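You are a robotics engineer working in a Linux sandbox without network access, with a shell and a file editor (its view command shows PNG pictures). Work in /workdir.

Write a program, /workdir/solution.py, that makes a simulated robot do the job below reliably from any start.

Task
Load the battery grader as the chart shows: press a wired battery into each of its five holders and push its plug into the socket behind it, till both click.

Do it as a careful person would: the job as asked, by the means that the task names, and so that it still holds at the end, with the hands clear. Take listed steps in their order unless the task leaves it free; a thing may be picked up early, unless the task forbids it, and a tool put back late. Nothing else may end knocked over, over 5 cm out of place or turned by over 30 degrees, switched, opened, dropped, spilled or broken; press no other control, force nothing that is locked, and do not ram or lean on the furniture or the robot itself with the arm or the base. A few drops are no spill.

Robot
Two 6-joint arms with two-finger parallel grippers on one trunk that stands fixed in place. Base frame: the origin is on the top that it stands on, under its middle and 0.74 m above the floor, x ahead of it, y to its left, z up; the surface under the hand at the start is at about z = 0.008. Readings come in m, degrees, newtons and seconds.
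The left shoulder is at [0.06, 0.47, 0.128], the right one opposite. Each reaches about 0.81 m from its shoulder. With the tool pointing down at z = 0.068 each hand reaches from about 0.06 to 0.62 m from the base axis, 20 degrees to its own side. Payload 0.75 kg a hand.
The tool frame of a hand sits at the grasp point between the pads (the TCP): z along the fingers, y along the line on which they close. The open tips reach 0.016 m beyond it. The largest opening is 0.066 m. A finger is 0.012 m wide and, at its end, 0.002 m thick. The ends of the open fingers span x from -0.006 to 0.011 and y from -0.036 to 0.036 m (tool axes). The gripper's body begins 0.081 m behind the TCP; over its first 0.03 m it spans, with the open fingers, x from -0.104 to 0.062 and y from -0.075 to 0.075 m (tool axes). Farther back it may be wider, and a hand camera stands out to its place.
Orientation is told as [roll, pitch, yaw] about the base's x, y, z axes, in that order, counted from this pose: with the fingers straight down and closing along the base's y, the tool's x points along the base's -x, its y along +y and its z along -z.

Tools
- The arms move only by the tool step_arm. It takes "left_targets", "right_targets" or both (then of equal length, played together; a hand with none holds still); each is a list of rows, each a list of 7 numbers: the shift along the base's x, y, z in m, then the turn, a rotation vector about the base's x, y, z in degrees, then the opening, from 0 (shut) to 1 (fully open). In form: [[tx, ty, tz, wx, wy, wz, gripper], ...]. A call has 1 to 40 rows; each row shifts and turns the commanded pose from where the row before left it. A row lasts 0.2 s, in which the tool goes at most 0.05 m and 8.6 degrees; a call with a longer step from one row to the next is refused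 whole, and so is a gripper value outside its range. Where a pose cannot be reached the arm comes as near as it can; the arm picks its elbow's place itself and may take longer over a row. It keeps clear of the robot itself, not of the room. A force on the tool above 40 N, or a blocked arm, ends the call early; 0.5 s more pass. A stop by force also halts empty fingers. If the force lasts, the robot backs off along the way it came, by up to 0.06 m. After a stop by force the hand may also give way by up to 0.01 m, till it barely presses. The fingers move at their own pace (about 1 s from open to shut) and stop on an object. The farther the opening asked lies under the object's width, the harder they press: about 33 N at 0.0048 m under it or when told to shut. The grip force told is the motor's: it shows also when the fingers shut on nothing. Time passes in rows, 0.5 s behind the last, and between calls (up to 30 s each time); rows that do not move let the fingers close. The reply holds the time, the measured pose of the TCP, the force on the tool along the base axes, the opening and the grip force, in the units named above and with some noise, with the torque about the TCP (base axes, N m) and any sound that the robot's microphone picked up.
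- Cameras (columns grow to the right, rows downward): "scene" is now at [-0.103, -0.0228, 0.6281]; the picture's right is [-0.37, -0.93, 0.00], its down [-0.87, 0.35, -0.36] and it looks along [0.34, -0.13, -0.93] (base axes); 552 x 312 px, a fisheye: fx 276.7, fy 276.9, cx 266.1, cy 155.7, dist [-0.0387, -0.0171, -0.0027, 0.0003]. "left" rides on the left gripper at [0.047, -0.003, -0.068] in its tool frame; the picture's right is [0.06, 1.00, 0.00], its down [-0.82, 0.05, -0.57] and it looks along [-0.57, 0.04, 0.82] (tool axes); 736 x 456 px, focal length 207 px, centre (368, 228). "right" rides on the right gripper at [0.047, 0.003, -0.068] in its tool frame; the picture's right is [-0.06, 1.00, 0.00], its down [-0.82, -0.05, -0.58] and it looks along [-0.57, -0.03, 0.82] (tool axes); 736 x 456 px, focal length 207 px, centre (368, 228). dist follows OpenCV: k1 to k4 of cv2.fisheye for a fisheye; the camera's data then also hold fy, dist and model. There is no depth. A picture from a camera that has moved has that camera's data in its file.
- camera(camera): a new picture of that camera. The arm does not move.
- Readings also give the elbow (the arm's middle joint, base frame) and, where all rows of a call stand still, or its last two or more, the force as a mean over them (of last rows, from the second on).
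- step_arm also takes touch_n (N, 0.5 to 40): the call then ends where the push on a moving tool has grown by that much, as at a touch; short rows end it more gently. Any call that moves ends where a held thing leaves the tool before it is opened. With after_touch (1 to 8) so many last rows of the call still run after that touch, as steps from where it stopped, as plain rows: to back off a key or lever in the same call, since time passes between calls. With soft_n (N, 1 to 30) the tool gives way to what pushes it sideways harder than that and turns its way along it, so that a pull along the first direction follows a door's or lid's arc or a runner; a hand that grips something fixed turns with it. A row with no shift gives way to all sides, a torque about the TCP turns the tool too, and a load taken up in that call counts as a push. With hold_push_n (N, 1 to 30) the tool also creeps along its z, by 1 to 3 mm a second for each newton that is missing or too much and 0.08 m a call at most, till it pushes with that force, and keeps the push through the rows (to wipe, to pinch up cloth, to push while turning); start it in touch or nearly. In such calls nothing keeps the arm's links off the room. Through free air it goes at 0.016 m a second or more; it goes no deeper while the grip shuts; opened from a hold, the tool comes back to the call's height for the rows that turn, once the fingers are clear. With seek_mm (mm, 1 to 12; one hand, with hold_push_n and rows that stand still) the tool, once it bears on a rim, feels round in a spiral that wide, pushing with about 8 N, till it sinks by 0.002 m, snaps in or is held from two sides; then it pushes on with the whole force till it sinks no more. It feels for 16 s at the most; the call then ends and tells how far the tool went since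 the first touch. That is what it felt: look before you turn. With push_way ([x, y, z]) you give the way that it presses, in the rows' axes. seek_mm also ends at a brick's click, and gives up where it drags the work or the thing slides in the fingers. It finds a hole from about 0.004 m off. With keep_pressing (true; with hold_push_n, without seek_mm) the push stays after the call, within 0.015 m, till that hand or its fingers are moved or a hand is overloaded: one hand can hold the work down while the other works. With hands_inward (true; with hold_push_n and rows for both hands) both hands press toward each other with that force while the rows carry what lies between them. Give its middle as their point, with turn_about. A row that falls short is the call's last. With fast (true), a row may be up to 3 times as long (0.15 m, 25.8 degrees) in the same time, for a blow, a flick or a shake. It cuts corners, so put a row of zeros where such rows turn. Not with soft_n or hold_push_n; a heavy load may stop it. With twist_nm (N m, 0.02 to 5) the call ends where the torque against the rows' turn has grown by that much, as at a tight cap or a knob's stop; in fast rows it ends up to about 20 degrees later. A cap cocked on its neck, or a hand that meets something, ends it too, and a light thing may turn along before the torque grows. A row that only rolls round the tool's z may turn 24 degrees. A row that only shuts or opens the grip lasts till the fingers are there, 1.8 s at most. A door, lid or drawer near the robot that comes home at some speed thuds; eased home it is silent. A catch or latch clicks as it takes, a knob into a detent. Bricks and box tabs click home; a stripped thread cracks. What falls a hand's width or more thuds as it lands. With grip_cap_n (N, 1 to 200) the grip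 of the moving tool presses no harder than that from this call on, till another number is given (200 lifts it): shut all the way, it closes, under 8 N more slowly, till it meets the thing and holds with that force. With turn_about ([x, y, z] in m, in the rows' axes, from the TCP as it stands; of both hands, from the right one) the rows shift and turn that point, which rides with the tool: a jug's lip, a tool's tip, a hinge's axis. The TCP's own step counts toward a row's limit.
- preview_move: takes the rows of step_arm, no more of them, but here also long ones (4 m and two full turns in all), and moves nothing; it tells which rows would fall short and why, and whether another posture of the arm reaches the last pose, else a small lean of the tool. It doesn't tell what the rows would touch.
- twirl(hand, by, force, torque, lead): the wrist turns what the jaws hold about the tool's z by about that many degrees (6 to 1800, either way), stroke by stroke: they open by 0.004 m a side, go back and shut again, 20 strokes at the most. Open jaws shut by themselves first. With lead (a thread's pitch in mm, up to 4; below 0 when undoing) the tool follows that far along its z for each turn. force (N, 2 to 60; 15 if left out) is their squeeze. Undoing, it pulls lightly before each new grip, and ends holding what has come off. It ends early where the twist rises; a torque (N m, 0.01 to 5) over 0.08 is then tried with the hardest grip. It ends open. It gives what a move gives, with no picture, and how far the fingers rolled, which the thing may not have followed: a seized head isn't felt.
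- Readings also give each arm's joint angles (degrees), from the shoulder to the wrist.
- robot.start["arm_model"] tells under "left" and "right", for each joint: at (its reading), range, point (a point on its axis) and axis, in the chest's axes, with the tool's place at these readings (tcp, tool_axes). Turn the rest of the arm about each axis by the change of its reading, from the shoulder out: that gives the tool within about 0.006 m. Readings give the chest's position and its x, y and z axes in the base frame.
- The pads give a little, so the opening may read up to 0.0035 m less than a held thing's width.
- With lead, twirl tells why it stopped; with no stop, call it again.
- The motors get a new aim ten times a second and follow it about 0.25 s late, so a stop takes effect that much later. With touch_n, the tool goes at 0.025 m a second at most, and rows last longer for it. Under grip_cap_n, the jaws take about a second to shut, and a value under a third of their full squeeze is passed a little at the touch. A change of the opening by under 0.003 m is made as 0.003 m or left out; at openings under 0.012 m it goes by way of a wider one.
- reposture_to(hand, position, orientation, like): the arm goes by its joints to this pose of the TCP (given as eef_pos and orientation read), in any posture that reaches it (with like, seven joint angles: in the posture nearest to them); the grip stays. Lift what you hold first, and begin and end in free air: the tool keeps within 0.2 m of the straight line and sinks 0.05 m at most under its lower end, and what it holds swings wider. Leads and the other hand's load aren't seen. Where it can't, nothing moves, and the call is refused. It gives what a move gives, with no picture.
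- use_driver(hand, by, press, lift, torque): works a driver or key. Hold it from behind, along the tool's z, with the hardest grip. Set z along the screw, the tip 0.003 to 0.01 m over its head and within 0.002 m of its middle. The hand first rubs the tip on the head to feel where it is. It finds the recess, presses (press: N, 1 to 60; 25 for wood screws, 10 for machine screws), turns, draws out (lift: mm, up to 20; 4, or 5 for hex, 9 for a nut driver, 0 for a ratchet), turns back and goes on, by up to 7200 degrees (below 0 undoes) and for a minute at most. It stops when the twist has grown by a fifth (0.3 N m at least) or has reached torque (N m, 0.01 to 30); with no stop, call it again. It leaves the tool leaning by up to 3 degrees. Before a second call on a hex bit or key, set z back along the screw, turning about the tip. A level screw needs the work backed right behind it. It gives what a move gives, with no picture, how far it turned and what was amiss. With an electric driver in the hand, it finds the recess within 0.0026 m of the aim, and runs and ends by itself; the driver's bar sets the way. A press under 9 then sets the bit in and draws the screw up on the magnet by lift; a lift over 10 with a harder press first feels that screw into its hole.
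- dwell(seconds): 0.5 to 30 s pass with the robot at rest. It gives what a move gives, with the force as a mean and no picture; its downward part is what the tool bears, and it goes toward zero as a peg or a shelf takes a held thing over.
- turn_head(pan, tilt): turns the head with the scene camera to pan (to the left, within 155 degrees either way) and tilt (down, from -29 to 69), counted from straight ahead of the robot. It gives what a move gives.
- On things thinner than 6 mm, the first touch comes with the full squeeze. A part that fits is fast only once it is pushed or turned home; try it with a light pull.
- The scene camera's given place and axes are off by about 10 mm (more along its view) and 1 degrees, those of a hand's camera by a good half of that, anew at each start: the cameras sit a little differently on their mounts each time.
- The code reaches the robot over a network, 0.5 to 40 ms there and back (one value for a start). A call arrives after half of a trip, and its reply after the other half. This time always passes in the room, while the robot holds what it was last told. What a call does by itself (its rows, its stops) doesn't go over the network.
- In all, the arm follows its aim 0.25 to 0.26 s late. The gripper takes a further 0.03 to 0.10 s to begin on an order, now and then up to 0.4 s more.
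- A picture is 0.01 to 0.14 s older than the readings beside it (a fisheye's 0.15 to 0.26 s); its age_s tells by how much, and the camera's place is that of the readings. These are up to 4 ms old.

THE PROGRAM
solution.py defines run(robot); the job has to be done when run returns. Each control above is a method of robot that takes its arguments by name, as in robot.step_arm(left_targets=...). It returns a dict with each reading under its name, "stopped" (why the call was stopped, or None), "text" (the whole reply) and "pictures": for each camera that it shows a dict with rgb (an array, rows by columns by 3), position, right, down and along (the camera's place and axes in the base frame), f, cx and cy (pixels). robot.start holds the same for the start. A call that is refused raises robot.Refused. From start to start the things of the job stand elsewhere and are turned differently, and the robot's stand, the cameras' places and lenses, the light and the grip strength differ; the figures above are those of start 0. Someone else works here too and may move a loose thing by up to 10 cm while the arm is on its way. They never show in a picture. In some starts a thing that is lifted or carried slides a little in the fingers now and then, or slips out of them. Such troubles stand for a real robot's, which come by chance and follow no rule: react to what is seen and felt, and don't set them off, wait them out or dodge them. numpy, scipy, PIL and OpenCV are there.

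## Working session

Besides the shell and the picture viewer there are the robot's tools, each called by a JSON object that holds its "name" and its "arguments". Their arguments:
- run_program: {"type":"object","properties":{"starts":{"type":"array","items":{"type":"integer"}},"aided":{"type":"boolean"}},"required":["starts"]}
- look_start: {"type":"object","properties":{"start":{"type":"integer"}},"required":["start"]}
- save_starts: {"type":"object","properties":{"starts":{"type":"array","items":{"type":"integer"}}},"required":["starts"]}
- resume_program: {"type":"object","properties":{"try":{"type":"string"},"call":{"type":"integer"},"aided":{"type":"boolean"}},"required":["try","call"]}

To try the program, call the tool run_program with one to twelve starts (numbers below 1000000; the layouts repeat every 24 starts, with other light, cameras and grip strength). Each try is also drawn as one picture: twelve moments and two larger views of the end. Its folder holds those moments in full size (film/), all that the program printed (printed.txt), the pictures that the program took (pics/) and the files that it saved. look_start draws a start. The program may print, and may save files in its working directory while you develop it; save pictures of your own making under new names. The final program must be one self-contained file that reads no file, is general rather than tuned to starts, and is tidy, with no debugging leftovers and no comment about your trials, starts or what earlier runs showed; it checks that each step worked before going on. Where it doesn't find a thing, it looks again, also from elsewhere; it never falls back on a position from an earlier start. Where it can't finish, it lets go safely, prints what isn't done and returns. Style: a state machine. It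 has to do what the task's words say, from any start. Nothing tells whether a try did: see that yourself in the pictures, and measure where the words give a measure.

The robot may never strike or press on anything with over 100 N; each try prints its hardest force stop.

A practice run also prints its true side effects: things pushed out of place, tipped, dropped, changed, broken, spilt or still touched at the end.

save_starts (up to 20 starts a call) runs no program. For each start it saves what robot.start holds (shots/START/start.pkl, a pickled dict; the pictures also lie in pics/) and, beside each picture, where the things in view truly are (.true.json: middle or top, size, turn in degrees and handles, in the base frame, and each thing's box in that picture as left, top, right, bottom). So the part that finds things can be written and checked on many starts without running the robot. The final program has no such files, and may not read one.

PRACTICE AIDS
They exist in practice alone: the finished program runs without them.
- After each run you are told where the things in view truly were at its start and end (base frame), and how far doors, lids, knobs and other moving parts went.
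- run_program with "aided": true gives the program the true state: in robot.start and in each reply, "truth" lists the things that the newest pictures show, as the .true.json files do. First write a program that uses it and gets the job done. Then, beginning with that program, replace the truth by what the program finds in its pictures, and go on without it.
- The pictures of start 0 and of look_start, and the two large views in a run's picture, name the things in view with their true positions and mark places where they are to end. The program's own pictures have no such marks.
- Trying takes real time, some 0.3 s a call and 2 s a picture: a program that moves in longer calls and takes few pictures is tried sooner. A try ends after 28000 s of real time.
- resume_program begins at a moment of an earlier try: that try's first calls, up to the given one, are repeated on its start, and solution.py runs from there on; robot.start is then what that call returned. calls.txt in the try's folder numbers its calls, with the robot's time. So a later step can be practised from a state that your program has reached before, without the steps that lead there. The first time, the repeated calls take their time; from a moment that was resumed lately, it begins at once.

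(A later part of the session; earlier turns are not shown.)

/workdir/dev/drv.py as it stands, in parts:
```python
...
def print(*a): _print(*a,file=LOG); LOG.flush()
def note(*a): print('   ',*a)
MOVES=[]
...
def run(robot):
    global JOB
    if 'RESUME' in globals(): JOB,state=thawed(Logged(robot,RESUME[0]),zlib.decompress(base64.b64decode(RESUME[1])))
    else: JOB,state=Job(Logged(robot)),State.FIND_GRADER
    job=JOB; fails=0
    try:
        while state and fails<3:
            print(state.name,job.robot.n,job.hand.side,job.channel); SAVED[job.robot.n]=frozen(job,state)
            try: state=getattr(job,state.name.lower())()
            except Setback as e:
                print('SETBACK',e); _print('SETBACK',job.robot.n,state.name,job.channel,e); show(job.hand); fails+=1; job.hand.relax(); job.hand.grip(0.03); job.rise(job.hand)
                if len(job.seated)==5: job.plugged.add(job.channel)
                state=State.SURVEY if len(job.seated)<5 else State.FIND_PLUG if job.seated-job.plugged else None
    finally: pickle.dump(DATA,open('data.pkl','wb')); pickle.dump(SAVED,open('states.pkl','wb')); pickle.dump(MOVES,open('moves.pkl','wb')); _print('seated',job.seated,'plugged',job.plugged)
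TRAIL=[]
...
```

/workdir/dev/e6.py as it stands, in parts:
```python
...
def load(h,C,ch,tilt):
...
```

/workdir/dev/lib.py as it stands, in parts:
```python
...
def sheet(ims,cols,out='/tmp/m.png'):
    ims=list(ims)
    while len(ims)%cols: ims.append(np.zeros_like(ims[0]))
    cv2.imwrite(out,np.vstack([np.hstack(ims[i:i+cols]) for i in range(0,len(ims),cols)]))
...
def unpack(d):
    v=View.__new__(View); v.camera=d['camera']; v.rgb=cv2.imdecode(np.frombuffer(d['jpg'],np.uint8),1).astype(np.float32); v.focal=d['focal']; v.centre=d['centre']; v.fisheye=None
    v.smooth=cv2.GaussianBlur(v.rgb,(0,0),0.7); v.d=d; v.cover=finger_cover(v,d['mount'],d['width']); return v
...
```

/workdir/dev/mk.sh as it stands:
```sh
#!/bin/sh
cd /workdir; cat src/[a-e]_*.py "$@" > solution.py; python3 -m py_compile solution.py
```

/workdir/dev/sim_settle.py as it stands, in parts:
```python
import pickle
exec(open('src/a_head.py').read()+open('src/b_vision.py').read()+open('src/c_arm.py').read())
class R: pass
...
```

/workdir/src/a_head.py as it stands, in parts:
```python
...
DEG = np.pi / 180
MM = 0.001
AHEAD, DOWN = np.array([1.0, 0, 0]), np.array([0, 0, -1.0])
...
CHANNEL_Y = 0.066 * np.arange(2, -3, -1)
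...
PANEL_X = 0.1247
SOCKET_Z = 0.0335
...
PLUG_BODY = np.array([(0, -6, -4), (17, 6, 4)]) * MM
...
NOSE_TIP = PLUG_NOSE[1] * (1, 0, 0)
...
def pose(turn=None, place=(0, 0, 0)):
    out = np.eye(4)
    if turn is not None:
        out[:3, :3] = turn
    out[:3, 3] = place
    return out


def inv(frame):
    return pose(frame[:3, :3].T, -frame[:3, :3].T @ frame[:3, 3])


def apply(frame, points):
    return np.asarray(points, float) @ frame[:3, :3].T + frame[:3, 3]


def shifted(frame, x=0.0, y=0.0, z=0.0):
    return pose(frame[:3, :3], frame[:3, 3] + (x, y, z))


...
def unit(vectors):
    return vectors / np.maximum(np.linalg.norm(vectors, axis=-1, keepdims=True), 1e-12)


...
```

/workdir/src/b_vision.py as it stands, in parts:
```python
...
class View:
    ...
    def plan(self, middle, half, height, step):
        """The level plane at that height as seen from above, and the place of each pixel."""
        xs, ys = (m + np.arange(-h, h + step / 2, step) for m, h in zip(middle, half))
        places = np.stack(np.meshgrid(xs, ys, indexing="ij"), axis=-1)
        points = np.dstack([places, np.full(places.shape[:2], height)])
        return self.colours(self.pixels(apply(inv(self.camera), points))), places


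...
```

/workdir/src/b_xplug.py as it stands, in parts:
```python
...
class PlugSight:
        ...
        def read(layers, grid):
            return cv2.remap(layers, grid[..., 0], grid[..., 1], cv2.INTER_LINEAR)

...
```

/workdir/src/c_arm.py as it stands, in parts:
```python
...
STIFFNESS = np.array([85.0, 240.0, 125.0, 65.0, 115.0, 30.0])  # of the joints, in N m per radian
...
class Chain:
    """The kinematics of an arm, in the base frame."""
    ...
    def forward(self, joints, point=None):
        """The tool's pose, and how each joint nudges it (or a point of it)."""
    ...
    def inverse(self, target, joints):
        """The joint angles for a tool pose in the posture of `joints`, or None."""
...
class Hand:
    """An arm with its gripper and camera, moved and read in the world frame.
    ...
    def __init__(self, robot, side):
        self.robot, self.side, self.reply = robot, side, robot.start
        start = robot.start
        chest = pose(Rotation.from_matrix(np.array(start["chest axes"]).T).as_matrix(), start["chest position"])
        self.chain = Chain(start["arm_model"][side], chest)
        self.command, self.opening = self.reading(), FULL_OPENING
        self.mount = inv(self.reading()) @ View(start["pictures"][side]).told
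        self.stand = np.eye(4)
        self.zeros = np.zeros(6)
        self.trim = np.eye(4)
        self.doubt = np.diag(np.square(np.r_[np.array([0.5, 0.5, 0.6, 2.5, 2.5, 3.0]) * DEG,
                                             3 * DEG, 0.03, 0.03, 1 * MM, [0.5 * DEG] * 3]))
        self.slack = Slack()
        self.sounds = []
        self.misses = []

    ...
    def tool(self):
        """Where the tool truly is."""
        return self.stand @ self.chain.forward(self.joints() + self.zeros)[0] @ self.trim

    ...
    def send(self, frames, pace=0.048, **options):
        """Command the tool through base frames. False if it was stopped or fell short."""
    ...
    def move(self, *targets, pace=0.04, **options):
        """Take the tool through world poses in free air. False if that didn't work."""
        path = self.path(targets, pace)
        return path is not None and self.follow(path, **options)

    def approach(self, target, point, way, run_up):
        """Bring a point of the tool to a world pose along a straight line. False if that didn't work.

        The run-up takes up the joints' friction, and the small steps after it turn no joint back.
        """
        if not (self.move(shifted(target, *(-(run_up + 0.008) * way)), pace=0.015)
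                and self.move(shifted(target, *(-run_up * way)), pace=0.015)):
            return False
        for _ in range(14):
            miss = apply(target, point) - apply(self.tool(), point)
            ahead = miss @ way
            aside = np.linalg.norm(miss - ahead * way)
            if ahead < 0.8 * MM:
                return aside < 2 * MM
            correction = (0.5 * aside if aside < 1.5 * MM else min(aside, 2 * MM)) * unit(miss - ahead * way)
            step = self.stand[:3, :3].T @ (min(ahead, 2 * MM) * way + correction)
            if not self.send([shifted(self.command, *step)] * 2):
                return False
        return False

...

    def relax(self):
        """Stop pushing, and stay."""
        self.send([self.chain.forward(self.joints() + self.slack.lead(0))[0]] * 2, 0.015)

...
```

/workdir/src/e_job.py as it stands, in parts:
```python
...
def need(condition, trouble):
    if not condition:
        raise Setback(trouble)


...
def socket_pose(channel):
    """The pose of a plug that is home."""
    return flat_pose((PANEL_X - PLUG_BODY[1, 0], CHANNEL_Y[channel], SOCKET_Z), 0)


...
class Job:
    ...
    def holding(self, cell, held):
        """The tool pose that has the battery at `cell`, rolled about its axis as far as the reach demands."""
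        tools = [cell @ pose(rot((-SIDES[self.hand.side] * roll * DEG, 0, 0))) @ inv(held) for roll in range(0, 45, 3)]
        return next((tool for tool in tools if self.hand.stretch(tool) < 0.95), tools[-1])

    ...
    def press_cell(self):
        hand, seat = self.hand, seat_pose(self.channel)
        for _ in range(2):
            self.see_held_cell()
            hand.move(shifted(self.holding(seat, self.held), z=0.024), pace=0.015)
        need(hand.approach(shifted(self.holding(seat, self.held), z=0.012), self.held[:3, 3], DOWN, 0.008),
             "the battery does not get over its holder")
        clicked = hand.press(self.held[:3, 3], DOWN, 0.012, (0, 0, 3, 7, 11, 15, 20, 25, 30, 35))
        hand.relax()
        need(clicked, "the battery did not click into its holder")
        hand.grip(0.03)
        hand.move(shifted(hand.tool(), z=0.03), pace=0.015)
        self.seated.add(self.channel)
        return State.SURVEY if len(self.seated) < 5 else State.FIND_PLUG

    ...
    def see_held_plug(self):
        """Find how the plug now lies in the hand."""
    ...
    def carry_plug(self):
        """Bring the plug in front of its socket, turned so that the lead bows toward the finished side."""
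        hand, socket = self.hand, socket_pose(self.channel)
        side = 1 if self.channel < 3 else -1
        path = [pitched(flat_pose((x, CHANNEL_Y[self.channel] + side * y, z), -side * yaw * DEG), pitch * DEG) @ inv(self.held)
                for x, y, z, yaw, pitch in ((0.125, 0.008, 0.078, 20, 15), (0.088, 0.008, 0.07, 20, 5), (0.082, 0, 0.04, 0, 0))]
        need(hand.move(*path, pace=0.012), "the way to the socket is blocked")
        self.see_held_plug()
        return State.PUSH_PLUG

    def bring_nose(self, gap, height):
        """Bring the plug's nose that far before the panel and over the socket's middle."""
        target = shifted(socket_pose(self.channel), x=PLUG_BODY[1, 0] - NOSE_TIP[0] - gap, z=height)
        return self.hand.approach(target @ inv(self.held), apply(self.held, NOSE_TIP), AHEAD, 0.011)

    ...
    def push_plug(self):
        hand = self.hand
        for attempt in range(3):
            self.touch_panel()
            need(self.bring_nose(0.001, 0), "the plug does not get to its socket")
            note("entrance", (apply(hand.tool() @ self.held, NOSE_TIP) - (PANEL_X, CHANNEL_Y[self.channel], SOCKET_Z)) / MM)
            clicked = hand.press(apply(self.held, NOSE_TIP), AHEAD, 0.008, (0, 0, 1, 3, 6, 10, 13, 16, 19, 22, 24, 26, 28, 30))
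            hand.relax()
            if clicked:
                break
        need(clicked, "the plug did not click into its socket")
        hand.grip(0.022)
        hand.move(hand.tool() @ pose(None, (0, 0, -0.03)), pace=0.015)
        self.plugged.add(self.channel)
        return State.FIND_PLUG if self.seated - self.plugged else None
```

```bash
cd /workdir && python3 - <<'EOF'
p='src/c_arm.py'; s=open(p).read()
a=s.index('    def approach(self, target'); b=s.index('    def relax(self)')
s=s[:a]+'''    def off_line(self, target, point, way):
        """How far a point of the tool is short of a world pose, and how it misses the line that leads there."""
        miss = apply(target, point) - apply(self.tool(), point)
        return miss @ way, miss - (miss @ way) * way

    def stepped(self, command, step):
        return shifted(command, *(self.stand[:3, :3].T @ step))

    def approach(self, target, point, way, run_up):
        """Bring a point of the tool to a world pose along a straight line. False if that didn't work.

        The run-up takes up the joints' friction, and the small steps after it turn no joint back.
        """
        for _ in range(3):
            if not all(self.move(shifted(target, *(-back * way)), pace=0.015) for back in (run_up + 0.008, run_up)):
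                return False
            for _ in range(12):
                short, aside = self.off_line(target, point, way)
                size = np.linalg.norm(aside)
                if short < 0.8 * MM:
                    break
                step = min(short, 2 * MM) * way + (size / 2 if size < 1.5 * MM else min(size, 2 * MM)) * unit(aside)
                if not self.send([self.stepped(self.command, step)] * 2):
                    return False
            note('approach', np.round(short / MM, 1), (aside / MM).round(1), _)
            if short < 2 * MM and size < 1.2 * MM:
                return True
        return short < 2 * MM and size < 2.5 * MM

    def press(self, target, point, way, forces):
        """Push a point of the tool on to a world pose, with one force after the other. True at a click.

        The arm is far softer in some directions than in others. So it aims only a little ahead,
        and the force comes from leading each joint by the torque that it has to give.
        """
        command, aimed = self.command, self.off_line(target, point, way)[0]
        self.sounds.clear()
        for force in forces:
            short, aside = self.off_line(target, point, way)
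            step = aimed - np.clip(short - 1.5 * MM, 0, max(aimed, 0))
            command, aimed = self.stepped(command, step * way + (0.4 * aside if force < 2 else 0)), aimed - step
            joints = self.joints()
            aim = self.chain.inverse(command, joints)
            torques = force * self.chain.forward(joints, point)[1][3:].T @ self.stand[:3, :3].T @ way
            if aim is None or not self.send([self.chain.forward(aim + torques / STIFFNESS)[0]] * 2, 0.008):
                break
            TRAIL.append('%d:(%.1f %.1f %.1f|%.0f)'%(force,*((apply(self.tool(), point) - apply(target, point))/MM),-self.force()@way))
            if self.sounds:
                break
        return bool(self.sounds)

'''+s[b:]
open(p,'w').write(s)
p='src/e_job.py'; s=open(p).read()
s=s.replace("hand.press(self.held[:3, 3], DOWN, 0.012, (0,","hand.press(self.holding(seat, self.held), self.held[:3, 3], DOWN, (0,")
a=s.index('    def bring_nose(self'); b=s.index('        self.see_held_plug()\n        eye, edge')
s=s[:a]+'''    def nose_at(self, depth, height=0):
        """The tool pose that has the plug's nose that deep in the panel and that far over the socket's middle."""
        return shifted(socket_pose(self.channel), x=PLUG_BODY[1, 0] - NOSE_TIP[0] + depth, z=height) @ inv(self.held)

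    def touch_panel(self):
        """A picture tells only along which ray the plug lies; a light touch over the socket tells how far."""
        hand, nose = self.hand, apply(self.held, NOSE_TIP)
        need(hand.approach(self.nose_at(-0.003, 0.005), nose, AHEAD, 0.010), "the plug does not get to the panel")
        hand.press(self.nose_at(0.005, 0.005), nose, AHEAD, (0, 0, 0, 0, 1, 2, 3))
'''+s[b:]
s=s.replace('''            need(self.bring_nose(0.001, 0), "the plug does not get to its socket")
            note("entrance", (apply(hand.tool() @ self.held, NOSE_TIP) - (PANEL_X, CHANNEL_Y[self.channel], SOCKET_Z)) / MM)
            clicked = hand.press(apply(self.held, NOSE_TIP), AHEAD, 0.008, (0,''','''            nose = apply(self.held, NOSE_TIP)
            need(hand.approach(self.nose_at(-0.001), nose, AHEAD, 0.012), "the plug does not get to its socket")
            clicked = hand.press(self.nose_at(0.007), nose, AHEAD, (0,''')
open(p,'w').write(s)
p='dev/drv.py'; s=open(p).read()
s+='''
RESTS=[]
_rest=Hand._came_to_rest
def rest(s,aim,before,way=None):
    RESTS.append(dict(n=s.robot.n,side=s.side,aim=aim,before=before,way=way,now=s.joints(),J=s.chain.forward(s.joints())[1],slack=s.slack.state.copy(),by=traceback.extract_stack()[-2].name))
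    return _rest(s,aim,before,way)
Hand._came_to_rest=rest
'''
s=s.replace("pickle.dump(MOVES,open('moves.pkl','wb'));","pickle.dump(MOVES,open('moves.pkl','wb')); pickle.dump(RESTS,open('rests.pkl','wb'));")
open(p,'w').write(s)
EOF
dev/mk.sh dev/x_dev.py dev/drv.py
```

```text
(no output)
```

{"name": "run_program", "arguments": {"starts": [0,8]}}

```text
start 0: the program ran to its end; ended at 566 s after 533 calls; force stops 0; side effects: none; picture: runs/034_start0/film.png
truly, at the start (base frame, m): red battery lead middle [0.414, 0.308, 0.003]; wired battery middle [0.315, 0.32, 0.009], turned -101.0 degrees; white lead plug middle [0.491, 0.286, 0.004], turned -101.0 degrees; red battery lead middle [0.394, 0.239, 0.003]; wired battery middle [0.296, 0.263, 0.009], turned -99.0 degrees; white lead plug middle [0.474, 0.236, 0.004], turned -99.0 degrees; red battery lead middle [0.24, 0.18, 0.003]; wired battery middle [0.147, 0.142, 0.009], turned -72.0 degrees; white lead plug middle [0.318, 0.197, 0.004], turned -72.0 degrees; red battery lead middle [0.465, -0.386, 0.003]; wired battery middle [0.364, -0.386, 0.009], turned -85.0 degrees; white lead plug middle [0.543, -0.369, 0.004], turned -85.0 degrees; red battery lead middle [0.284, -0.376, 0.003]; wired battery middle [0.197, -0.326, 0.009], turned -125.0 degrees; white lead plug middle [0.344, -0.429, 0.004], turned -125.0 degrees; loading chart middle [0.658, -0.058, 0.133], turned -88.0 degrees
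truly, at the end (base frame, m): red battery lead middle [0.402, 0.069, 0.021]; wired battery middle [0.33, 0.052, 0.021], turned -90.0 degrees; white lead plug middle [0.45, 0.052, 0.034], turned -90.0 degrees; red battery lead middle [0.403, -0.03, 0.021]; wired battery middle [0.33, -0.014, 0.022], turned -90.0 degrees; white lead plug middle [0.449, -0.014, 0.034], turned -91.0 degrees; red battery lead middle [0.402, -0.063, 0.022]; wired battery middle [0.331, -0.08, 0.022], turned -90.0 degrees; white lead plug middle [0.45, -0.08, 0.034], turned -90.0 degrees; red battery lead middle [0.401, -0.23, 0.023]; wired battery middle [0.329, -0.212, 0.021], turned -90.0 degrees; white lead plug middle [0.45, -0.212, 0.034], turned -91.0 degrees; red battery lead middle [0.404, -0.129, 0.02]; wired battery middle [0.33, -0.146, 0.021], turned -90.0 degrees; white lead plug middle [0.45, -0.146, 0.034], turned -90.0 degrees; loading chart middle [0.658, -0.058, 0.133], turned -88.0 degrees
seated {0, 1, 2, 3, 4} plugged {0, 1, 2, 3, 4}

start 8: the program ran to its end; ended at 605 s after 574 calls; force stops 0; side effects: none; picture: runs/034_start8/film.png
truly, at the start (base frame, m): red battery lead middle [0.379, 0.392, 0.003]; wired battery middle [0.285, 0.358, 0.009], turned -74.0 degrees; white lead plug middle [0.457, 0.407, 0.004], turned -74.0 degrees; red battery lead middle [0.314, 0.286, 0.003]; wired battery middle [0.215, 0.271, 0.009], turned -76.0 degrees; white lead plug middle [0.39, 0.315, 0.004], turned -76.0 degrees; red battery lead middle [0.265, 0.227, 0.003]; wired battery middle [0.165, 0.226, 0.009], turned -94.0 degrees; white lead plug middle [0.344, 0.213, 0.004], turned -94.0 degrees; red battery lead middle [0.418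, -0.305, 0.003]; wired battery middle [0.321, -0.28, 0.009], turned -99.0 degrees; red battery lead middle [0.262, -0.299, 0.003]; wired battery middle [0.169, -0.274, 0.009], turned -116.0 degrees; white lead plug middle [0.328, -0.338, 0.004], turned -119.0 degrees; loading chart middle [0.614, -0.048, 0.133], turned -91.0 degrees
truly, at the end (base frame, m): red battery lead middle [0.351, 0.119, 0.021]; wired battery middle [0.28, 0.102, 0.021], turned -90.0 degrees; white lead plug middle [0.4, 0.102, 0.034], turned -90.0 degrees; red battery lead middle [0.353, 0.019, 0.021]; wired battery middle [0.28, 0.036, 0.022], turned -90.0 degrees; white lead plug middle [0.4, 0.036, 0.034], turned -90.0 degrees; red battery lead middle [0.351, -0.012, 0.022]; wired battery middle [0.279, -0.03, 0.022], turned -90.0 degrees; white lead plug middle [0.4, -0.03, 0.034], turned -90.0 degrees; red battery lead middle [0.351, -0.18, 0.021]; wired battery middle [0.279, -0.162, 0.021], turned -90.0 degrees; white lead plug middle [0.4, -0.162, 0.034], turned -91.0 degrees; red battery lead middle [0.351, -0.078, 0.021]; wired battery middle [0.279, -0.096, 0.021], turned -90.0 degrees; white lead plug middle [0.4, -0.096, 0.034], turned -90.0 degrees; loading chart middle [0.614, -0.048, 0.133], turned -91.0 degrees
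seated {0, 1, 2, 3, 4} plugged {0, 1, 2, 3, 4}
```

```bash
cd /workdir && for d in runs/034_*; do echo $d; cat $d/log.txt | cut -c1-300; done
```

```text
runs/034_start0
FIND_GRADER 0 left None
CALIBRATE 4 left None
SURVEY 24 right None
INSPECT 28 left 2
    cell 2 [-177.3  224.6    7.3] [18.   0.5 -0. ] [0.44 0.  ] [-0.021  0.274 -0.003]
PICK_CELL 34 left 2
CARRY_CELL 44 left 2
PRESS_CELL 47 left 2
    approach 0.3 [ 0.4 -0.6  0. ] 8
   [66] ['heard: snap']
    0:(-0.1 0.5 11.3|0) 0:(0.2 0.6 9.5|0) 3:(0.9 -0.0 8.1|3) 7:(0.8 -0.2 6.5|10) 11:(0.2 0.1 1.8|12)
SURVEY 69 left 2
INSPECT 72 right 3
    cell 2 [-133.  -245.6    5.9] [-35.3  -0.5  -0. ] [0.5 0. ] [ 0.006 -0.346 -0.003]
PICK_CELL 78 right 3
CARRY_CELL 86 right 3
PRESS_CELL 89 right 3
    approach -0.6 [-0.3  0.3  0. ] 5
   [105] ['heard: snap']
    0:(0.6 -0.1 9.6|1) 0:(0.8 -0.1 8.5|2) 3:(0.7 0.3 7.2|6) 7:(0.3 0.0 4.1|7) 11:(-0.3 0.1 0.8|16)
SURVEY 108 right 3
INSPECT 112 right 4
    cell 2 [  34.2 -304.7    5.1] [5.8 1.8 0.1] [0.47 0.  ] [ 0.203 -0.29  -0.002]
PICK_CELL 118 right 4
CARRY_CELL 129 right 4
PRESS_CELL 132 right 4
    approach -0.4 [ 0.1 -0.4  0. ] 4
   [148] ['heard: snap']
    0:(-0.5 0.1 10.6|2) 0:(-0.2 0.8 8.8|1) 3:(-0.2 0.3 7.7|6) 7:(-0.3 0.1 6.2|10) 11:(-1.0 0.2 2.7|10) 15:(-1.5 0.3 0.9|19)
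SURVEY 151 right 4
INSPECT 155 left 1
    cell 2 [-27.  342.3   6.8] [-8.7  0.4  0. ] [0.44 0.  ] [0.133 0.317 0.001]
PICK_CELL 161 left 1
CARRY_CELL 172 left 1
PRESS_CELL 175 left 1
    approach 0.6 [-0.3 -0.1  0. ] 3
   [189] ['heard: snap']
    0:(0.5 -0.4 12.7|0) 0:(0.5 -0.4 12.7|1) 3:(-0.3 0.1 8.8|2) 7:(-0.2 -0.1 5.9|7) 11:(-1.1 -0.2 1.7|9)
SURVEY 192 left 1
INSPECT 196 left 0
    cell 2 [ -7.7 399.1   5.3] [-10.9   0.4   0. ] [0.44 0.  ] [ 0.152  0.368 -0.002]
PICK_CELL 202 left 0
CARRY_CELL 211 left 0
PRESS_CELL 214 left 0
    approach 0.2 [-0.7 -0.4  0. ] 3
   [228] ['heard: snap']
    0:(0.6 0.8 10.6|1) 0:(0.6 -0.1 9.2|0) 3:(0.5 0.1 7.4|6) 7:(0.2 -0.2 5.4|8) 11:(-0.6 -0.1 1.2|11)
FIND_PLUG 231 left 0
    plug 3 0.54 [149.4 139.6  77.8] [  6.7 -27.7   1.9] 131
PICK_PLUG 241 left 0
    pregrasp [148.2 139.1  77.8] [  6.7 -23.8   0. ] 104
    pregrasp [148.5 139.5  77.8] [  6.1 -23.9   3. ] 122
CARRY_PLUG 254 left 0
    held plug True 75 [-0.5443  0.2441  0.6964] [ 1.3 -0.1 -2.1] [ 0.  -2.5 -0.2] [23, 23, 24, 24, 22] at [-25.8   0.6   6.9] [ 0.1 -2.1 -0.2]
PUSH_PLUG 256 left 0
    approach 0.2 [ 0.  -0.2  0.6] 5
    held plug True 53 [0.4923 0.3809 0.3441] [ 1.5 -0.1 -2.3] [ 0.  -2.7 -0.4] [24, 23, 24, 24, 23] at [-5.9 -0.7  3.8] [-0.6  0.1 -0.3]
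    touch [-1.0986 -0.0745  0.551 ]
    0:(-6.7 0.0 -0.3|3) 0:(-5.2 -0.4 -0.5|2) 0:(-5.2 -0.6 -0.5|4) 0:(-5.2 -0.6 -0.6|3) 1:(-5.2 -0.6 -0.6|4) 2:(-5.2 -0.5 -0.9|5) 3:(-5.2 -0.5 -0.9|6)
    approach 0.8 [ 0.  -1.3  0.9] 6
    approach 0.4 [0.  0.4 0.2] 6
   [299] ['heard: snap']
    0:(-7.9 -0.3 0.0|3) 0:(-7.4 -0.9 0.0|3) 1:(-7.3 -0.9 -0.0|5) 3:(-6.8 -1.0 -0.1|6) 6:(-5.6 -1.3 -0.2|8) 10:(-5.4 -1.5 -0.3|14) 13:(-5.4 -1.6 -0.5|16) 16:(-5.1 -1.6 -0.5|22) 19:(-5.1 -1.8 -0.5|24) 22:(-5.1 -1.8 -0.5|25) 24:(0.5 -1.2 -0.3|21)
FIND_PLUG 302 left 0
    plug 3 0.56 [156.4  59.8  73.4] [ -4.3 -24.6  -2.4] 87
PICK_PLUG 313 right 1
    pregrasp [155.3  59.   75.5] [ -4.5 -26.    0.1] 100
    pregrasp [153.3  59.2  76.5] [ -1.6 -25.6  -0.9] 110
CARRY_PLUG 326 right 1
    held plug True 86 [-0.3529 -0.2093 -0.7098] [-1.9 -0.3 -1.5] [ 0.2  1.4 -0.2] [22, 12, 21, 21, 22] at [-27.    2.3   6.4] [0.4 1.6 0.1]
PUSH_PLUG 328 right 1
    approach 0.7 [ 0.  -0.5 -0. ] 5
    held plug True 82 [-0.2479  0.0301 -0.5003] [-2.  -0.3 -1.4] [ 0.3  1.7 -0.1] [24, 24, 24, 24, 24] at [-5.9  0.9  5.1] [0.3 0.3 0.4]
    touch [-1.1136  0.0277  0.5239]
    0:(-6.3 -0.0 -0.2|2) 0:(-3.8 -0.1 -0.1|2) 0:(-4.0 1.0 0.0|4) 0:(-4.0 1.0 0.0|3) 1:(-3.9 1.1 0.0|3) 2:(-4.0 1.0 0.0|5) 3:(-3.9 1.0 -0.1|5)
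    approach -0.0 [0.  0.4 0.1] 7
   [362] ['heard: snap']
    0:(-7.4 0.4 -0.1|4) 0:(-7.4 0.6 -0.1|3) 1:(-7.2 0.6 -0.1|4) 3:(-6.2 0.7 0.1|3) 6:(-6.2 0.6 -0.0|11) 10:(-6.2 0.4 -0.0|16) 13:(-6.2 0.3 -0.0|16) 16:(-6.1 0.1 -0.0|20) 19:(-1.1 -0.4 -0.3|18)
FIND_PLUG 365 right 1
    plug 3 0.55 [ 151.1 -141.6   76.1] [ -5.6 -26.7   1.2] 130
PICK_PLUG 375 right 4
    pregrasp [ 150.5 -141.7   76.8] [ -4.8 -27.7  -1.6] 124
    pregrasp [ 149.8 -141.6   76.8] [ -5.4 -31.2   0.4] 122
CARRY_PLUG 383 right 4
    held plug True 66 [-0.4706 -0.3223  0.3534] [ 1.2 -0.1  0.3] [ 0.1  5.6 -0. ] [24, 19, 16, 24, 11] at [-25.5  -0.6   5.7] [0.1 5.9 0.2]
PUSH_PLUG 385 right 4
    approach 0.5 [ 0.  -0.1  0.3] 6
    held plug True 54 [ 0.1634 -0.4637 -0.2822] [ 1.9 -0.2 -0.2] [0.2 6.1 0. ] [24, 24, 24, 24, 23] at [-5.5  1.1  3. ] [0.3 0.5 0.3]
    touch [-1.5122  0.036   0.5618]
    0:(-6.3 0.4 0.0|1) 0:(-5.2 -0.2 -0.7|2) 0:(-5.0 0.8 -1.5|5) 0:(-5.0 0.8 -1.4|2) 1:(-5.0 1.0 -1.3|3) 2:(-5.0 0.9 -1.3|6) 3:(-4.9 0.9 -1.3|6)
    approach 0.5 [ 0.  -0.8  0.1] 6
   [417] ['heard: snap']
    0:(-7.3 1.5 -0.1|2) 0:(-7.3 1.6 -0.1|4) 1:(-6.9 1.4 -0.1|5) 3:(-6.1 1.1 -0.1|6) 6:(-4.8 -0.1 0.2|7) 10:(-1.7 0.1 0.5|9) 13:(-0.2 -0.1 -0.1|21)
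FIND_PLUG 420 right 4
    plug 3 0.58 [150.2 -63.6  77. ] [  2.  -30.1   1. ] 158
PICK_PLUG 430 right 3
    pregrasp [148.8 -63.2  77.3] [  1.3 -25.1   1. ] 101
    pregrasp [149.6 -63.1  77.7] [  1.2 -24.3   2.4] 120
CARRY_PLUG 437 right 3
    held plug True 57 [-0.3744 -0.5296 -0.0179] [-0.1 -0.1 -1.2] [ 0.2 -0.6 -0.1] [24, 23, 24, 24, 23] at [-27.    1.8   7.4] [ 0.5 -0.4  0.3]
PUSH_PLUG 439 right 3
    approach 0.5 [ 0.  -0.5 -0.3] 4
    held plug True 59 [-0.4827  0.0919 -0.1058] [ 0.6 -0.1 -1.7] [ 0.2 -0.4 -0.2] [24, 21, 24, 24, 21] at [-6.9  0.5  3.9] [ 1.   0.5 -0.5]
    touch [-0.1623  0.0029  0.0811]
    0:(-6.8 0.5 -0.2|2) 0:(-5.6 -0.3 -0.2|2) 0:(-5.4 0.4 -0.8|5) 0:(-5.4 0.4 -0.8|4) 1:(-5.4 0.5 -0.8|4) 2:(-5.4 0.5 -0.9|6) 3:(-5.5 0.4 -0.9|6)
    approach -0.2 [ 0.  -0.8  0.2] 6
   [472] ['heard: snap']
    0:(-7.6 0.9 -0.2|3) 0:(-7.4 1.3 -0.3|4) 1:(-7.5 1.3 -0.3|3) 3:(-7.3 1.2 -0.3|5) 6:(-6.3 1.2 -0.2|9) 10:(-6.3 1.1 -0.2|15) 13:(-5.5 0.3 -0.2|15) 16:(-5.1 -0.1 -0.2|20) 19:(-1.7 -0.0 -0.2|19) 22:(-0.0 -0.4 -0.1|28)
FIND_PLUG 475 right 3
    plug 3 0.58 [147.1  11.3  79.9] [  9.3 -30.1  -4.4] 137
PICK_PLUG 485 right 2
    pregrasp [145.7  11.3  79.7] [  8.  -27.3 -12.8] 129
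    pregrasp [146.3  11.5  79.8] [  7.5 -27.5 -14.1] 106
CARRY_PLUG 494 right 2
    held plug True 51 [-0.2136  0.058  -0.2561] [ 1.4 -0.2 -0.9] [ 0.1 -2.1  0.1] [23, 20, 24, 24, 20] at [-24.1   0.6   4.8] [ 0.2 -1.9  0.1]
PUSH_PLUG 496 right 2
    approach -0.2 [ 0.  -0.2 -0. ] 5
    held plug True 62 [-0.478   0.1201 -0.5021] [ 1.7 -0.2 -0.9] [ 0.1 -1.1  0.2] [23, 21, 22, 23, 21] at [-5.8  0.9  4.6] [0.4 0.7 0.2]
    touch [-1.1987  0.0299  0.6051]
    0:(-6.4 0.7 0.2|2) 0:(-5.0 0.2 0.5|1) 0:(-4.2 0.6 0.7|1) 0:(-4.1 0.5 0.6|2) 1:(-4.2 0.9 0.3|4) 2:(-4.1 1.1 -0.2|5) 3:(-4.1 1.1 -0.3|7)
    approach 0.7 [ 0.  -0.4  0.4] 6
   [530] ['heard: snap']
    0:(-7.7 1.1 -0.2|2) 0:(-7.7 1.1 -0.2|3) 1:(-7.5 0.9 -0.2|3) 3:(-7.0 0.7 -0.2|4) 6:(-6.2 0.7 -0.1|10) 10:(-6.2 0.6 -0.2|13) 13:(-5.7 0.2 -0.1|14) 16:(-5.4 -0.1 -0.1|19) 19:(-5.4 -0.2 -0.1|23) 22:(-0.2 -0.4 -0.2|20)
runs/034_start8
FIND_GRADER 0 left None
CALIBRATE 4 left None
SURVEY 22 right None
INSPECT 26 right 3
    cell 2 [-110.6 -243.5    6.9] [-26.3   0.8  -0. ] [0.56 0.  ] [ 0.041 -0.305 -0.002]
PICK_CELL 32 right 3
CARRY_CELL 43 right 3
PRESS_CELL 46 right 3
    approach -0.7 [0.2 0.  0. ] 5
   [63] ['heard: snap']
    0:(-0.4 -0.1 11.0|1) 0:(-0.3 0.2 9.9|2) 3:(-0.8 -0.1 8.0|5) 7:(-0.4 -0.0 6.2|10) 11:(-1.0 0.0 2.4|11) 15:(-1.4 0.2 1.1|22)
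SURVEY 66 right 3
INSPECT 70 right 4
    cell 2 [  40.6 -249.7    6.6] [-8.9  1.   0. ] [0.58 0.  ] [ 0.21  -0.276 -0.001]
PICK_CELL 76 right 4
CARRY_CELL 89 right 4
PRESS_CELL 92 right 4
    approach -0.3 [-0.6  0.4  0. ] 5
   [109] ['heard: snap']
    0:(0.6 -0.9 10.0|1) 0:(0.0 -0.2 9.0|0) 3:(0.1 -0.2 8.3|6) 7:(-0.0 -0.2 6.9|10) 11:(-0.7 -0.3 3.7|10) 15:(-1.6 -0.1 0.9|15)
SURVEY 112 right 4
INSPECT 116 left 2
    cell 2 [-115.6  256.4    9. ] [-4.   1.2 -0. ] [0.44 0.  ] [0.052 0.242 0.002]
PICK_CELL 122 left 2
CARRY_CELL 135 left 2
PRESS_CELL 138 left 2
    approach 1.2 [-0.9  1.1  0. ] 11
    approach 0.2 [-1.3 -1.3  0. ] 3
    approach 0.0 [1.2 0.7 0. ] 5
   [172] ['heard: snap']
    0:(-1.1 -0.7 10.1|1) 0:(-1.0 -0.1 8.5|1) 3:(-0.8 0.1 4.1|6) 7:(-1.2 0.1 1.4|11)
SURVEY 175 left 2
INSPECT 179 left 1
    cell 2 [-52.9 304.    6.4] [14.1  0.7  0. ] [0.46 0.  ] [ 0.101  0.342 -0.002]
PICK_CELL 185 left 1
CARRY_CELL 196 left 1
PRESS_CELL 199 left 1
    approach 0.3 [-0.2 -0.2  0. ] 3
   [213] ['heard: snap']
    0:(0.2 0.3 10.0|-0) 0:(0.4 -0.5 9.6|1) 3:(0.3 -0.2 7.9|3) 7:(0.4 -0.0 6.4|8) 11:(-0.2 -0.1 1.6|8)
SURVEY 216 left 1
INSPECT 220 left 0
    cell 2 [  5.6 387.3   5.8] [16.1  1.6 -0.1] [0.49 0.  ] [ 0.166  0.432 -0.002]
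PICK_CELL 226 left 0
CARRY_CELL 238 left 0
PRESS_CELL 241 left 0
    approach 0.0 [ 0.  -0.3  0. ] 4
   [256] ['heard: snap']
    0:(-0.0 -0.3 11.3|1) 0:(-0.3 -0.0 10.8|0) 3:(0.4 -0.1 8.7|2) 7:(0.3 -0.1 6.8|9) 11:(-0.3 0.3 2.2|8)
FIND_PLUG 259 left 0
    plug 3 0.57 [149.5 136.4  77.6] [  2.  -24.8   0.1] 155
PICK_PLUG 269 left 0
    pregrasp [150.6 137.   76.9] [  2.5 -24.8   2.8] 107
    pregrasp [151.6 136.8  76.8] [  2.6 -25.3   2.5] 125
CARRY_PLUG 281 left 0
    held plug True 33 [0.1448 0.3065 0.6597] [-0.8  0.1  0.6] [ 0.1 -0.3 -0.4] [24, 23, 16, 24, 23] at [-28.9   0.9   8.4] [ 0.5 -0.5 -0.9]
PUSH_PLUG 283 left 0
    approach 0.1 [ 0.  -0.5  0.3] 5
    held plug True 43 [0.6757 0.1363 0.4712] [-0.8  0.   0.6] [ 0.1  0.1 -0.5] [24, 23, 24, 24, 23] at [-5.7 -1.   4.5] [-0.6  1.1  0.2]
    touch [-1.3571 -0.0086  0.7233]
    0:(-6.7 -0.1 -0.0|2) 0:(-6.2 -0.6 -0.5|3) 0:(-5.2 -0.4 -0.2|1) 0:(-4.3 0.0 -0.1|1) 1:(-4.2 -0.3 -0.2|5) 2:(-4.2 -0.6 -0.4|5) 3:(-4.1 -0.6 -0.4|7)
    approach 0.7 [ 0.  -0.4  0.2] 6
   [318] ['heard: snap']
    0:(-7.8 -0.2 -0.0|3) 0:(-7.7 -0.4 -0.0|3) 1:(-7.4 -0.5 -0.0|4) 3:(-7.2 -0.7 0.0|4) 6:(-6.4 -0.5 -0.1|7) 10:(-5.6 -0.9 0.1|14) 13:(-5.6 -0.8 0.1|18) 16:(-5.4 -0.7 0.1|19) 19:(-5.3 -0.7 0.0|22) 22:(-5.2 -0.7 -0.1|23) 24:(-0.2 -0.1 -0.0|21)
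FIND_PLUG 321 left 0
    plug 3 0.57 [152.7  61.7  75.6] [ -1.2 -24.6  -0.3] 153
PICK_PLUG 331 left 1
    pregrasp [152.   62.2  76.1] [ -2.8 -21.6  -2.6] 170
    pregrasp [150.8  62.3  76.5] [ -1.9 -21.1   0.5] 128
CARRY_PLUG 343 left 1
    held plug True 39 [0.1983 0.0803 0.0238] [ 0.8 -0.  -1.7] [ 0.1 -1.2 -0.1] [23, 2, 23, 23, 19] at [-27.3  -0.1   8.9] [-0.1 -1.5 -0.2]
PUSH_PLUG 345 left 1
    approach -1.0 [ 0.   0.  -1.2] 5
    approach -0.1 [ 0.  -0.8  0.7] 6
    held plug True 48 [-0.2235  0.362   0.0051] [ 1.6  0.  -2.3] [ 0.1 -1.1 -0.2] [24, 24, 24, 24, 23] at [-6.2 -1.   3.7] [-0.3  0.4  0.2]
    touch [-0.842  -0.0063  0.4726]
    0:(-6.6 0.9 -0.7|2) 0:(-5.0 0.5 -0.1|3) 0:(-4.6 -1.0 -0.6|3) 0:(-4.6 -1.0 -0.6|2) 1:(-4.6 -1.3 -0.8|2) 2:(-4.6 -1.2 -0.9|4) 3:(-4.6 -1.2 -0.9|6)
    approach -0.1 [0.  0.3 0.4] 7
   [388] ['heard: snap']
    0:(-7.9 -0.2 -0.3|2) 0:(-7.9 -0.2 -0.3|4) 1:(-7.5 -0.3 -0.3|4) 3:(-6.2 -0.5 -0.5|7) 6:(-5.6 -0.7 -0.5|9) 10:(-5.5 -0.6 -0.2|12) 13:(-5.5 -0.5 -0.3|16) 16:(-5.4 -0.5 -0.3|19) 19:(-5.3 -0.4 -0.5|22) 22:(-0.4 -0.2 -0.4|19)
FIND_PLUG 391 left 1
    plug 3 0.66 [ 149.1 -138.4   76.5] [ -4.8 -27.2  -1.5] 157
PICK_PLUG 402 right 4
    pregrasp [ 148.4 -138.1   76.6] [ -4.8 -26.2   1.6] 116
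    pregrasp [ 146.9 -138.2   76.9] [ -3.3 -23.7   1.8] 118
CARRY_PLUG 414 right 4
    held plug True 73 [-0.5316 -0.1913 -0.7958] [-0.6 -0.3 -0.1] [ 0.2 -0.3 -0.1] [19, 19, 19, 19, 19] at [-29.5  -1.2   4. ] [ 0.2 -0.4 -0.2]
PUSH_PLUG 416 right 4
    approach -0.1 [ 0.   1.1 -0. ] 5
    held plug True 65 [-0.3732 -0.0761 -1.4759] [-0.3 -0.2 -0.4] [ 0.3 -0.1 -0.3] [19, 19, 19, 19, 19] at [-8.7  0.7  4.2] [ 0.5  0.3 -0.2]
    touch [ 1.6808 -0.042  -0.7564]
    0:(-7.2 -0.3 -0.9|2) 0:(-7.2 -0.1 -1.0|4) 0:(-7.3 -0.1 -1.0|3) 0:(-7.3 0.2 -0.8|2) 1:(-7.5 0.5 -0.6|4) 2:(-7.5 0.5 -0.6|4) 3:(-7.5 0.5 -0.6|7)
    approach 0.3 [ 0.   0.4 -0.1] 6
   [451] ['heard: snap']
    0:(-7.7 0.2 -0.5|3) 0:(-7.4 0.5 -0.5|3) 1:(-6.2 1.0 -0.4|4) 3:(-6.1 1.0 -0.5|6) 6:(-6.1 0.9 -0.5|11) 10:(-5.8 0.6 -0.5|14) 13:(-5.8 0.5 -0.5|16) 16:(-5.1 0.2 -0.4|21) 19:(-5.2 0.1 -0.4|26) 22:(-5.1 0.1 -0.4|28) 24:(-0.2 -0.2 -0.3|23)
FIND_PLUG 454 right 4
    plug 3 0.65 [143.9 -47.5  70.8] [  0.7 -49.2   2.2] 175
PICK_PLUG 464 right 3
    pregrasp [142.3 -47.2  73.6] [ -2.4 -42.2   3.4] 101
    pregrasp [140.6 -47.   73.3] [ -0.  -37.4   2.9] 106
CARRY_PLUG 473 right 3
    held plug True 72 [-0.6274 -0.3344 -0.9632] [-0.1 -0.1  0.1] [0.  5.9 0.2] [24, 24, 16, 24, 16] at [-30.1   3.6   9.3] [0.6 6.  0.7]
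PUSH_PLUG 475 right 3
    approach 0.2 [ 0.  -0.4  0.2] 5
    held plug True 69 [-0.9092  0.2097 -1.3234] [ 0.2 -0.1 -0.1] [0.  6.  0.3] [24, 24, 24, 24, 24] at [-6.7  1.9  4.5] [ 0.   0.  -0.2]
    touch [-0.2771  0.0083  0.0942]
    0:(-6.9 -0.3 -0.1|2) 0:(-6.4 -0.7 0.3|2) 0:(-5.6 -0.1 0.7|1) 0:(-4.5 0.9 -0.4|1) 1:(-4.6 1.1 -0.6|4) 2:(-4.6 1.3 -0.8|6) 3:(-4.8 1.8 -0.6|8)
    approach -0.2 [ 0.  -0.1  0.3] 8
   [510] ['heard: snap']
    0:(-7.4 0.4 -0.3|4) 0:(-7.4 0.4 -0.3|3) 1:(-7.1 0.4 -0.3|4) 3:(-6.5 0.7 -0.2|5) 6:(-5.8 0.5 -0.4|7) 10:(-5.6 0.4 -0.4|14) 13:(-5.6 0.3 -0.5|15) 16:(-5.2 -0.0 -0.2|18) 19:(-1.1 -0.3 -0.3|17)
FIND_PLUG 513 right 3
    plug 3 0.66 [150.9   8.5  76.2] [  5.9 -26.5  -1.6] 161
PICK_PLUG 523 right 2
    pregrasp [149.4   8.1  77.4] [ -0.9 -26.6   1.6] 126
    pregrasp [149.3   8.6  77.2] [  5.5 -24.5   1.5] 110
CARRY_PLUG 535 right 2
    held plug True 54 [-0.366  -0.0329 -0.4417] [ 2.9  0.  -0.7] [ 0.1  0.6 -0.2] [21, 19, 24, 24, 19] at [-26.8   0.4   4.7] [0.7 0.6 0. ]
PUSH_PLUG 537 right 2
    approach -1.1 [ 0.  -0.5 -0.4] 6
    held plug True 65 [-0.7804 -0.0495 -1.0524] [ 3.6  0.  -1.3] [ 0.2  0.2 -0.4] [24, 24, 24, 24, 24] at [-5.5  0.3  3.3] [ 0.4 -0.7  0.5]
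    touch [-1.4493  0.0234  0.6037]
    0:(-4.8 -0.1 0.4|0) 0:(-4.4 -0.9 -1.3|2) 0:(-4.3 -1.1 -1.8|2) 0:(-4.1 -1.5 -2.6|3) 1:(-4.1 0.2 -1.4|3) 2:(-4.1 0.3 -1.3|5) 3:(-4.1 0.4 -1.3|7)
    approach -0.1 [ 0.  -0.9  0. ] 7
   [571] ['heard: snap']
    0:(-8.0 1.0 -0.0|2) 0:(-8.0 1.0 -0.0|2) 1:(-7.2 0.8 -0.2|2) 3:(-6.2 1.1 -0.0|3) 6:(-5.8 1.0 -0.2|8) 10:(-5.3 0.5 -0.5|13) 13:(-3.5 0.1 -0.3|12) 16:(-0.2 -0.0 -0.4|17)
```

```bash
cd /workdir && cat > /tmp/a.py <<'EOF'
exec(open('/workdir/dev/lib.py').read())
R=[pickle.load(open(f'/workdir/runs/{r}/rests.pkl','rb')) for r in ('034_start0','034_start8')]
class Slack2:
    def __init__(s,rot=0.4,pos=0.4,own=0.08,q0=0.02,q1=0.05,f0=0.01,f1=0.002):
        s.p=(rot,pos,own,q0,q1,f0,f1)
        s.x=np.r_[np.zeros(6),np.array((0.28,0.6,0.42,0.2,0.12,0.15))*DEG]; s.P=np.diag(np.square([1*DEG]*6+[0.1*DEG]*6))
    def lead(s,way): return s.x[:6]+way*s.x[6:]
    def learn(s,lag,moved,travel,J):
        rot,pos,own,q0,q1,f0,f1=s.p
        s.P+=np.diag(np.square([q0*DEG+q1*travel]*6+[f0*DEG+f1*min(travel,0.4)]*6))
        stuck=np.abs(moved)<0.025*DEG; way=np.sign(np.where(stuck,lag-s.x[:6],moved))
        sur=lag+stuck*way*0.1*DEG-s.lead(way); use=~stuck|(sur*way>0)
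        Ji=np.linalg.inv(J); N=Ji@np.diag(np.square([rot*DEG]*3+[pos*MM]*3))@Ji.T+(own*DEG)**2*np.eye(6)
        H=np.c_[np.eye(6),np.diag(way)][use]; N=N[use][:,use]
        K=s.P@H.T@np.linalg.inv(H@s.P@H.T+N); s.x+=K@sur[use]; s.P-=K@H@s.P
        s.x[6:]=np.clip(s.x[6:],0.08*DEG,1.3*DEG)
def ev(mk,new):
    E=[];T=[]
    for rs in R:
        S={'left':mk(),'right':mk()}
        for r in rs:
            s=S[r['side']]; lag=r['aim']-r['now']; mv=r['now']-r['before']; way=mv if r['way'] is None else r['way']; tr=np.abs(mv).max()
            if r['by']=='follow' and r['n']>30:
                w=np.sign(way); pred=s.lead(w); ok=np.abs(mv)>0.05*DEG
                E.append(np.linalg.norm(r['J'][3:]@((lag-pred)*ok))/MM); T.append(tr/DEG)
            s.learn(lag,way,tr,*([r['J']] if new else []))
    E=np.array(E);T=np.array(T)
    return ' '.join('%s n%d med %.1f p90 %.1f |'%(n,m.sum(),np.median(E[m]),np.percentile(E[m],90)) for n,m in(('small',T<4),('mid',(T>=4)&(T<15)),('big',T>=15)))
print('old',ev(Slack,0))
for kw in [{},dict(rot=0.2),dict(rot=0.8),dict(pos=1),dict(own=0.12),dict(own=0.05),dict(q1=0.02),dict(q1=0.01),dict(q1=0.1),dict(q0=0.05),dict(q0=0.005),dict(f0=0.03),dict(f1=0.01),dict(f1=0.01,q1=0.02),dict(f1=0.02,q1=0.02)]: print(kw,ev(lambda:Slack2(**kw),1))
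EOF
python3 /tmp/a.py
```

```text
old small n108 med 1.8 p90 3.3 | mid n72 med 1.9 p90 3.5 | big n121 med 4.7 p90 10.9 |
{} small n108 med 1.8 p90 3.7 | mid n72 med 1.7 p90 3.3 | big n121 med 4.6 p90 11.2 |
{'rot': 0.2} small n108 med 1.7 p90 3.7 | mid n72 med 1.7 p90 3.4 | big n121 med 4.6 p90 11.4 |
{'rot': 0.8} small n108 med 1.8 p90 3.7 | mid n72 med 1.8 p90 3.3 | big n121 med 4.5 p90 12.1 |
{'pos': 1} small n108 med 1.8 p90 3.5 | mid n72 med 1.6 p90 3.4 | big n121 med 4.5 p90 11.6 |
{'own': 0.12} small n108 med 1.8 p90 3.4 | mid n72 med 1.8 p90 3.4 | big n121 med 4.6 p90 11.3 |
{'own': 0.05} small n108 med 1.8 p90 3.9 | mid n72 med 1.7 p90 3.3 | big n121 med 4.6 p90 11.4 |
{'q1': 0.02} small n108 med 1.8 p90 3.5 | mid n72 med 1.7 p90 3.3 | big n121 med 4.3 p90 11.8 |
{'q1': 0.01} small n108 med 1.7 p90 3.5 | mid n72 med 1.7 p90 3.2 | big n121 med 4.1 p90 12.3 |
{'q1': 0.1} small n108 med 1.9 p90 4.1 | mid n72 med 2.0 p90 3.5 | big n121 med 4.5 p90 11.1 |
{'q0': 0.05} small n108 med 1.8 p90 3.7 | mid n72 med 1.8 p90 3.4 | big n121 med 4.5 p90 11.2 |
{'q0': 0.005} small n108 med 1.7 p90 3.6 | mid n72 med 1.8 p90 3.3 | big n121 med 4.6 p90 11.3 |
{'f0': 0.03} small n108 med 1.7 p90 3.5 | mid n72 med 1.7 p90 3.3 | big n121 med 4.6 p90 11.1 |
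{'f1': 0.01} small n108 med 1.7 p90 3.7 | mid n72 med 1.8 p90 3.2 | big n121 med 4.4 p90 11.3 |
{'f1': 0.01, 'q1': 0.02} small n108 med 1.8 p90 3.6 | mid n72 med 1.9 p90 3.5 | big n121 med 4.2 p90 12.2 |
{'f1': 0.02, 'q1': 0.02} small n108 med 1.9 p90 3.9 | mid n72 med 1.8 p90 4.6 | big n121 med 4.5 p90 13.8 |
```

```bash
cd /workdir && cat > /tmp/a.py <<'EOF'
exec(open('/workdir/dev/lib.py').read())
S=pickle.load(open('shots/0/start.pkl','rb')); print(S['arm_model']['left']['range'],S['arm_model']['right']['range'])
chest=pose(Rotation.from_matrix(np.array(S["chest axes"]).T).as_matrix(),S["chest position"]); c=Chain(S['arm_model']['left'],chest); print(c.length,c.shoulder,c.wrist)
D=pickle.load(open('runs/034_start0/data.pkl','rb'))
v=unpack([d for d in D if d[0]=='table'][0][2][1]); ims=[]
for z in (0.008,0.059):
    rgb,pl=v.plan((0.05,0),(0.2,0.25),z,0.0008); im=np.ascontiguousarray(rgb.astype(np.uint8)[::-1,::-1,::-1])
    for x in np.arange(-0.1,0.25,0.05): r=int((0.25-x)/0.0008); cv2.line(im,(0,r),(12,r),(0,0,255)); cv2.putText(im,'%.2f'%x,(12,r),0,0.4,(0,0,255))
    for y in np.arange(-0.2,0.25,0.05): r=int((0.25-y)/0.0008); cv2.line(im,(r,488),(r,500),(0,0,255)); cv2.putText(im,'%.2f'%y,(r,485),0,0.4,(0,0,255))
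    ims.append(im)
sheet(ims,2)
EOF
python3 /tmp/a.py
```

```text
[[-175.0, 175.0], [-104.0, 70.0], [0.0, 0.0], [2.0, 178.0], [-175.0, 175.0], [-105.0, 126.0], [-175.0, 175.0]] [[-175.0, 175.0], [-104.0, 70.0], [0.0, 0.0], [2.0, 178.0], [-175.0, 175.0], [-105.0, 126.0], [-175.0, 175.0]]
0.60581255689019 [0.06  0.47  0.128] [-0.   0.  -0.2]
```

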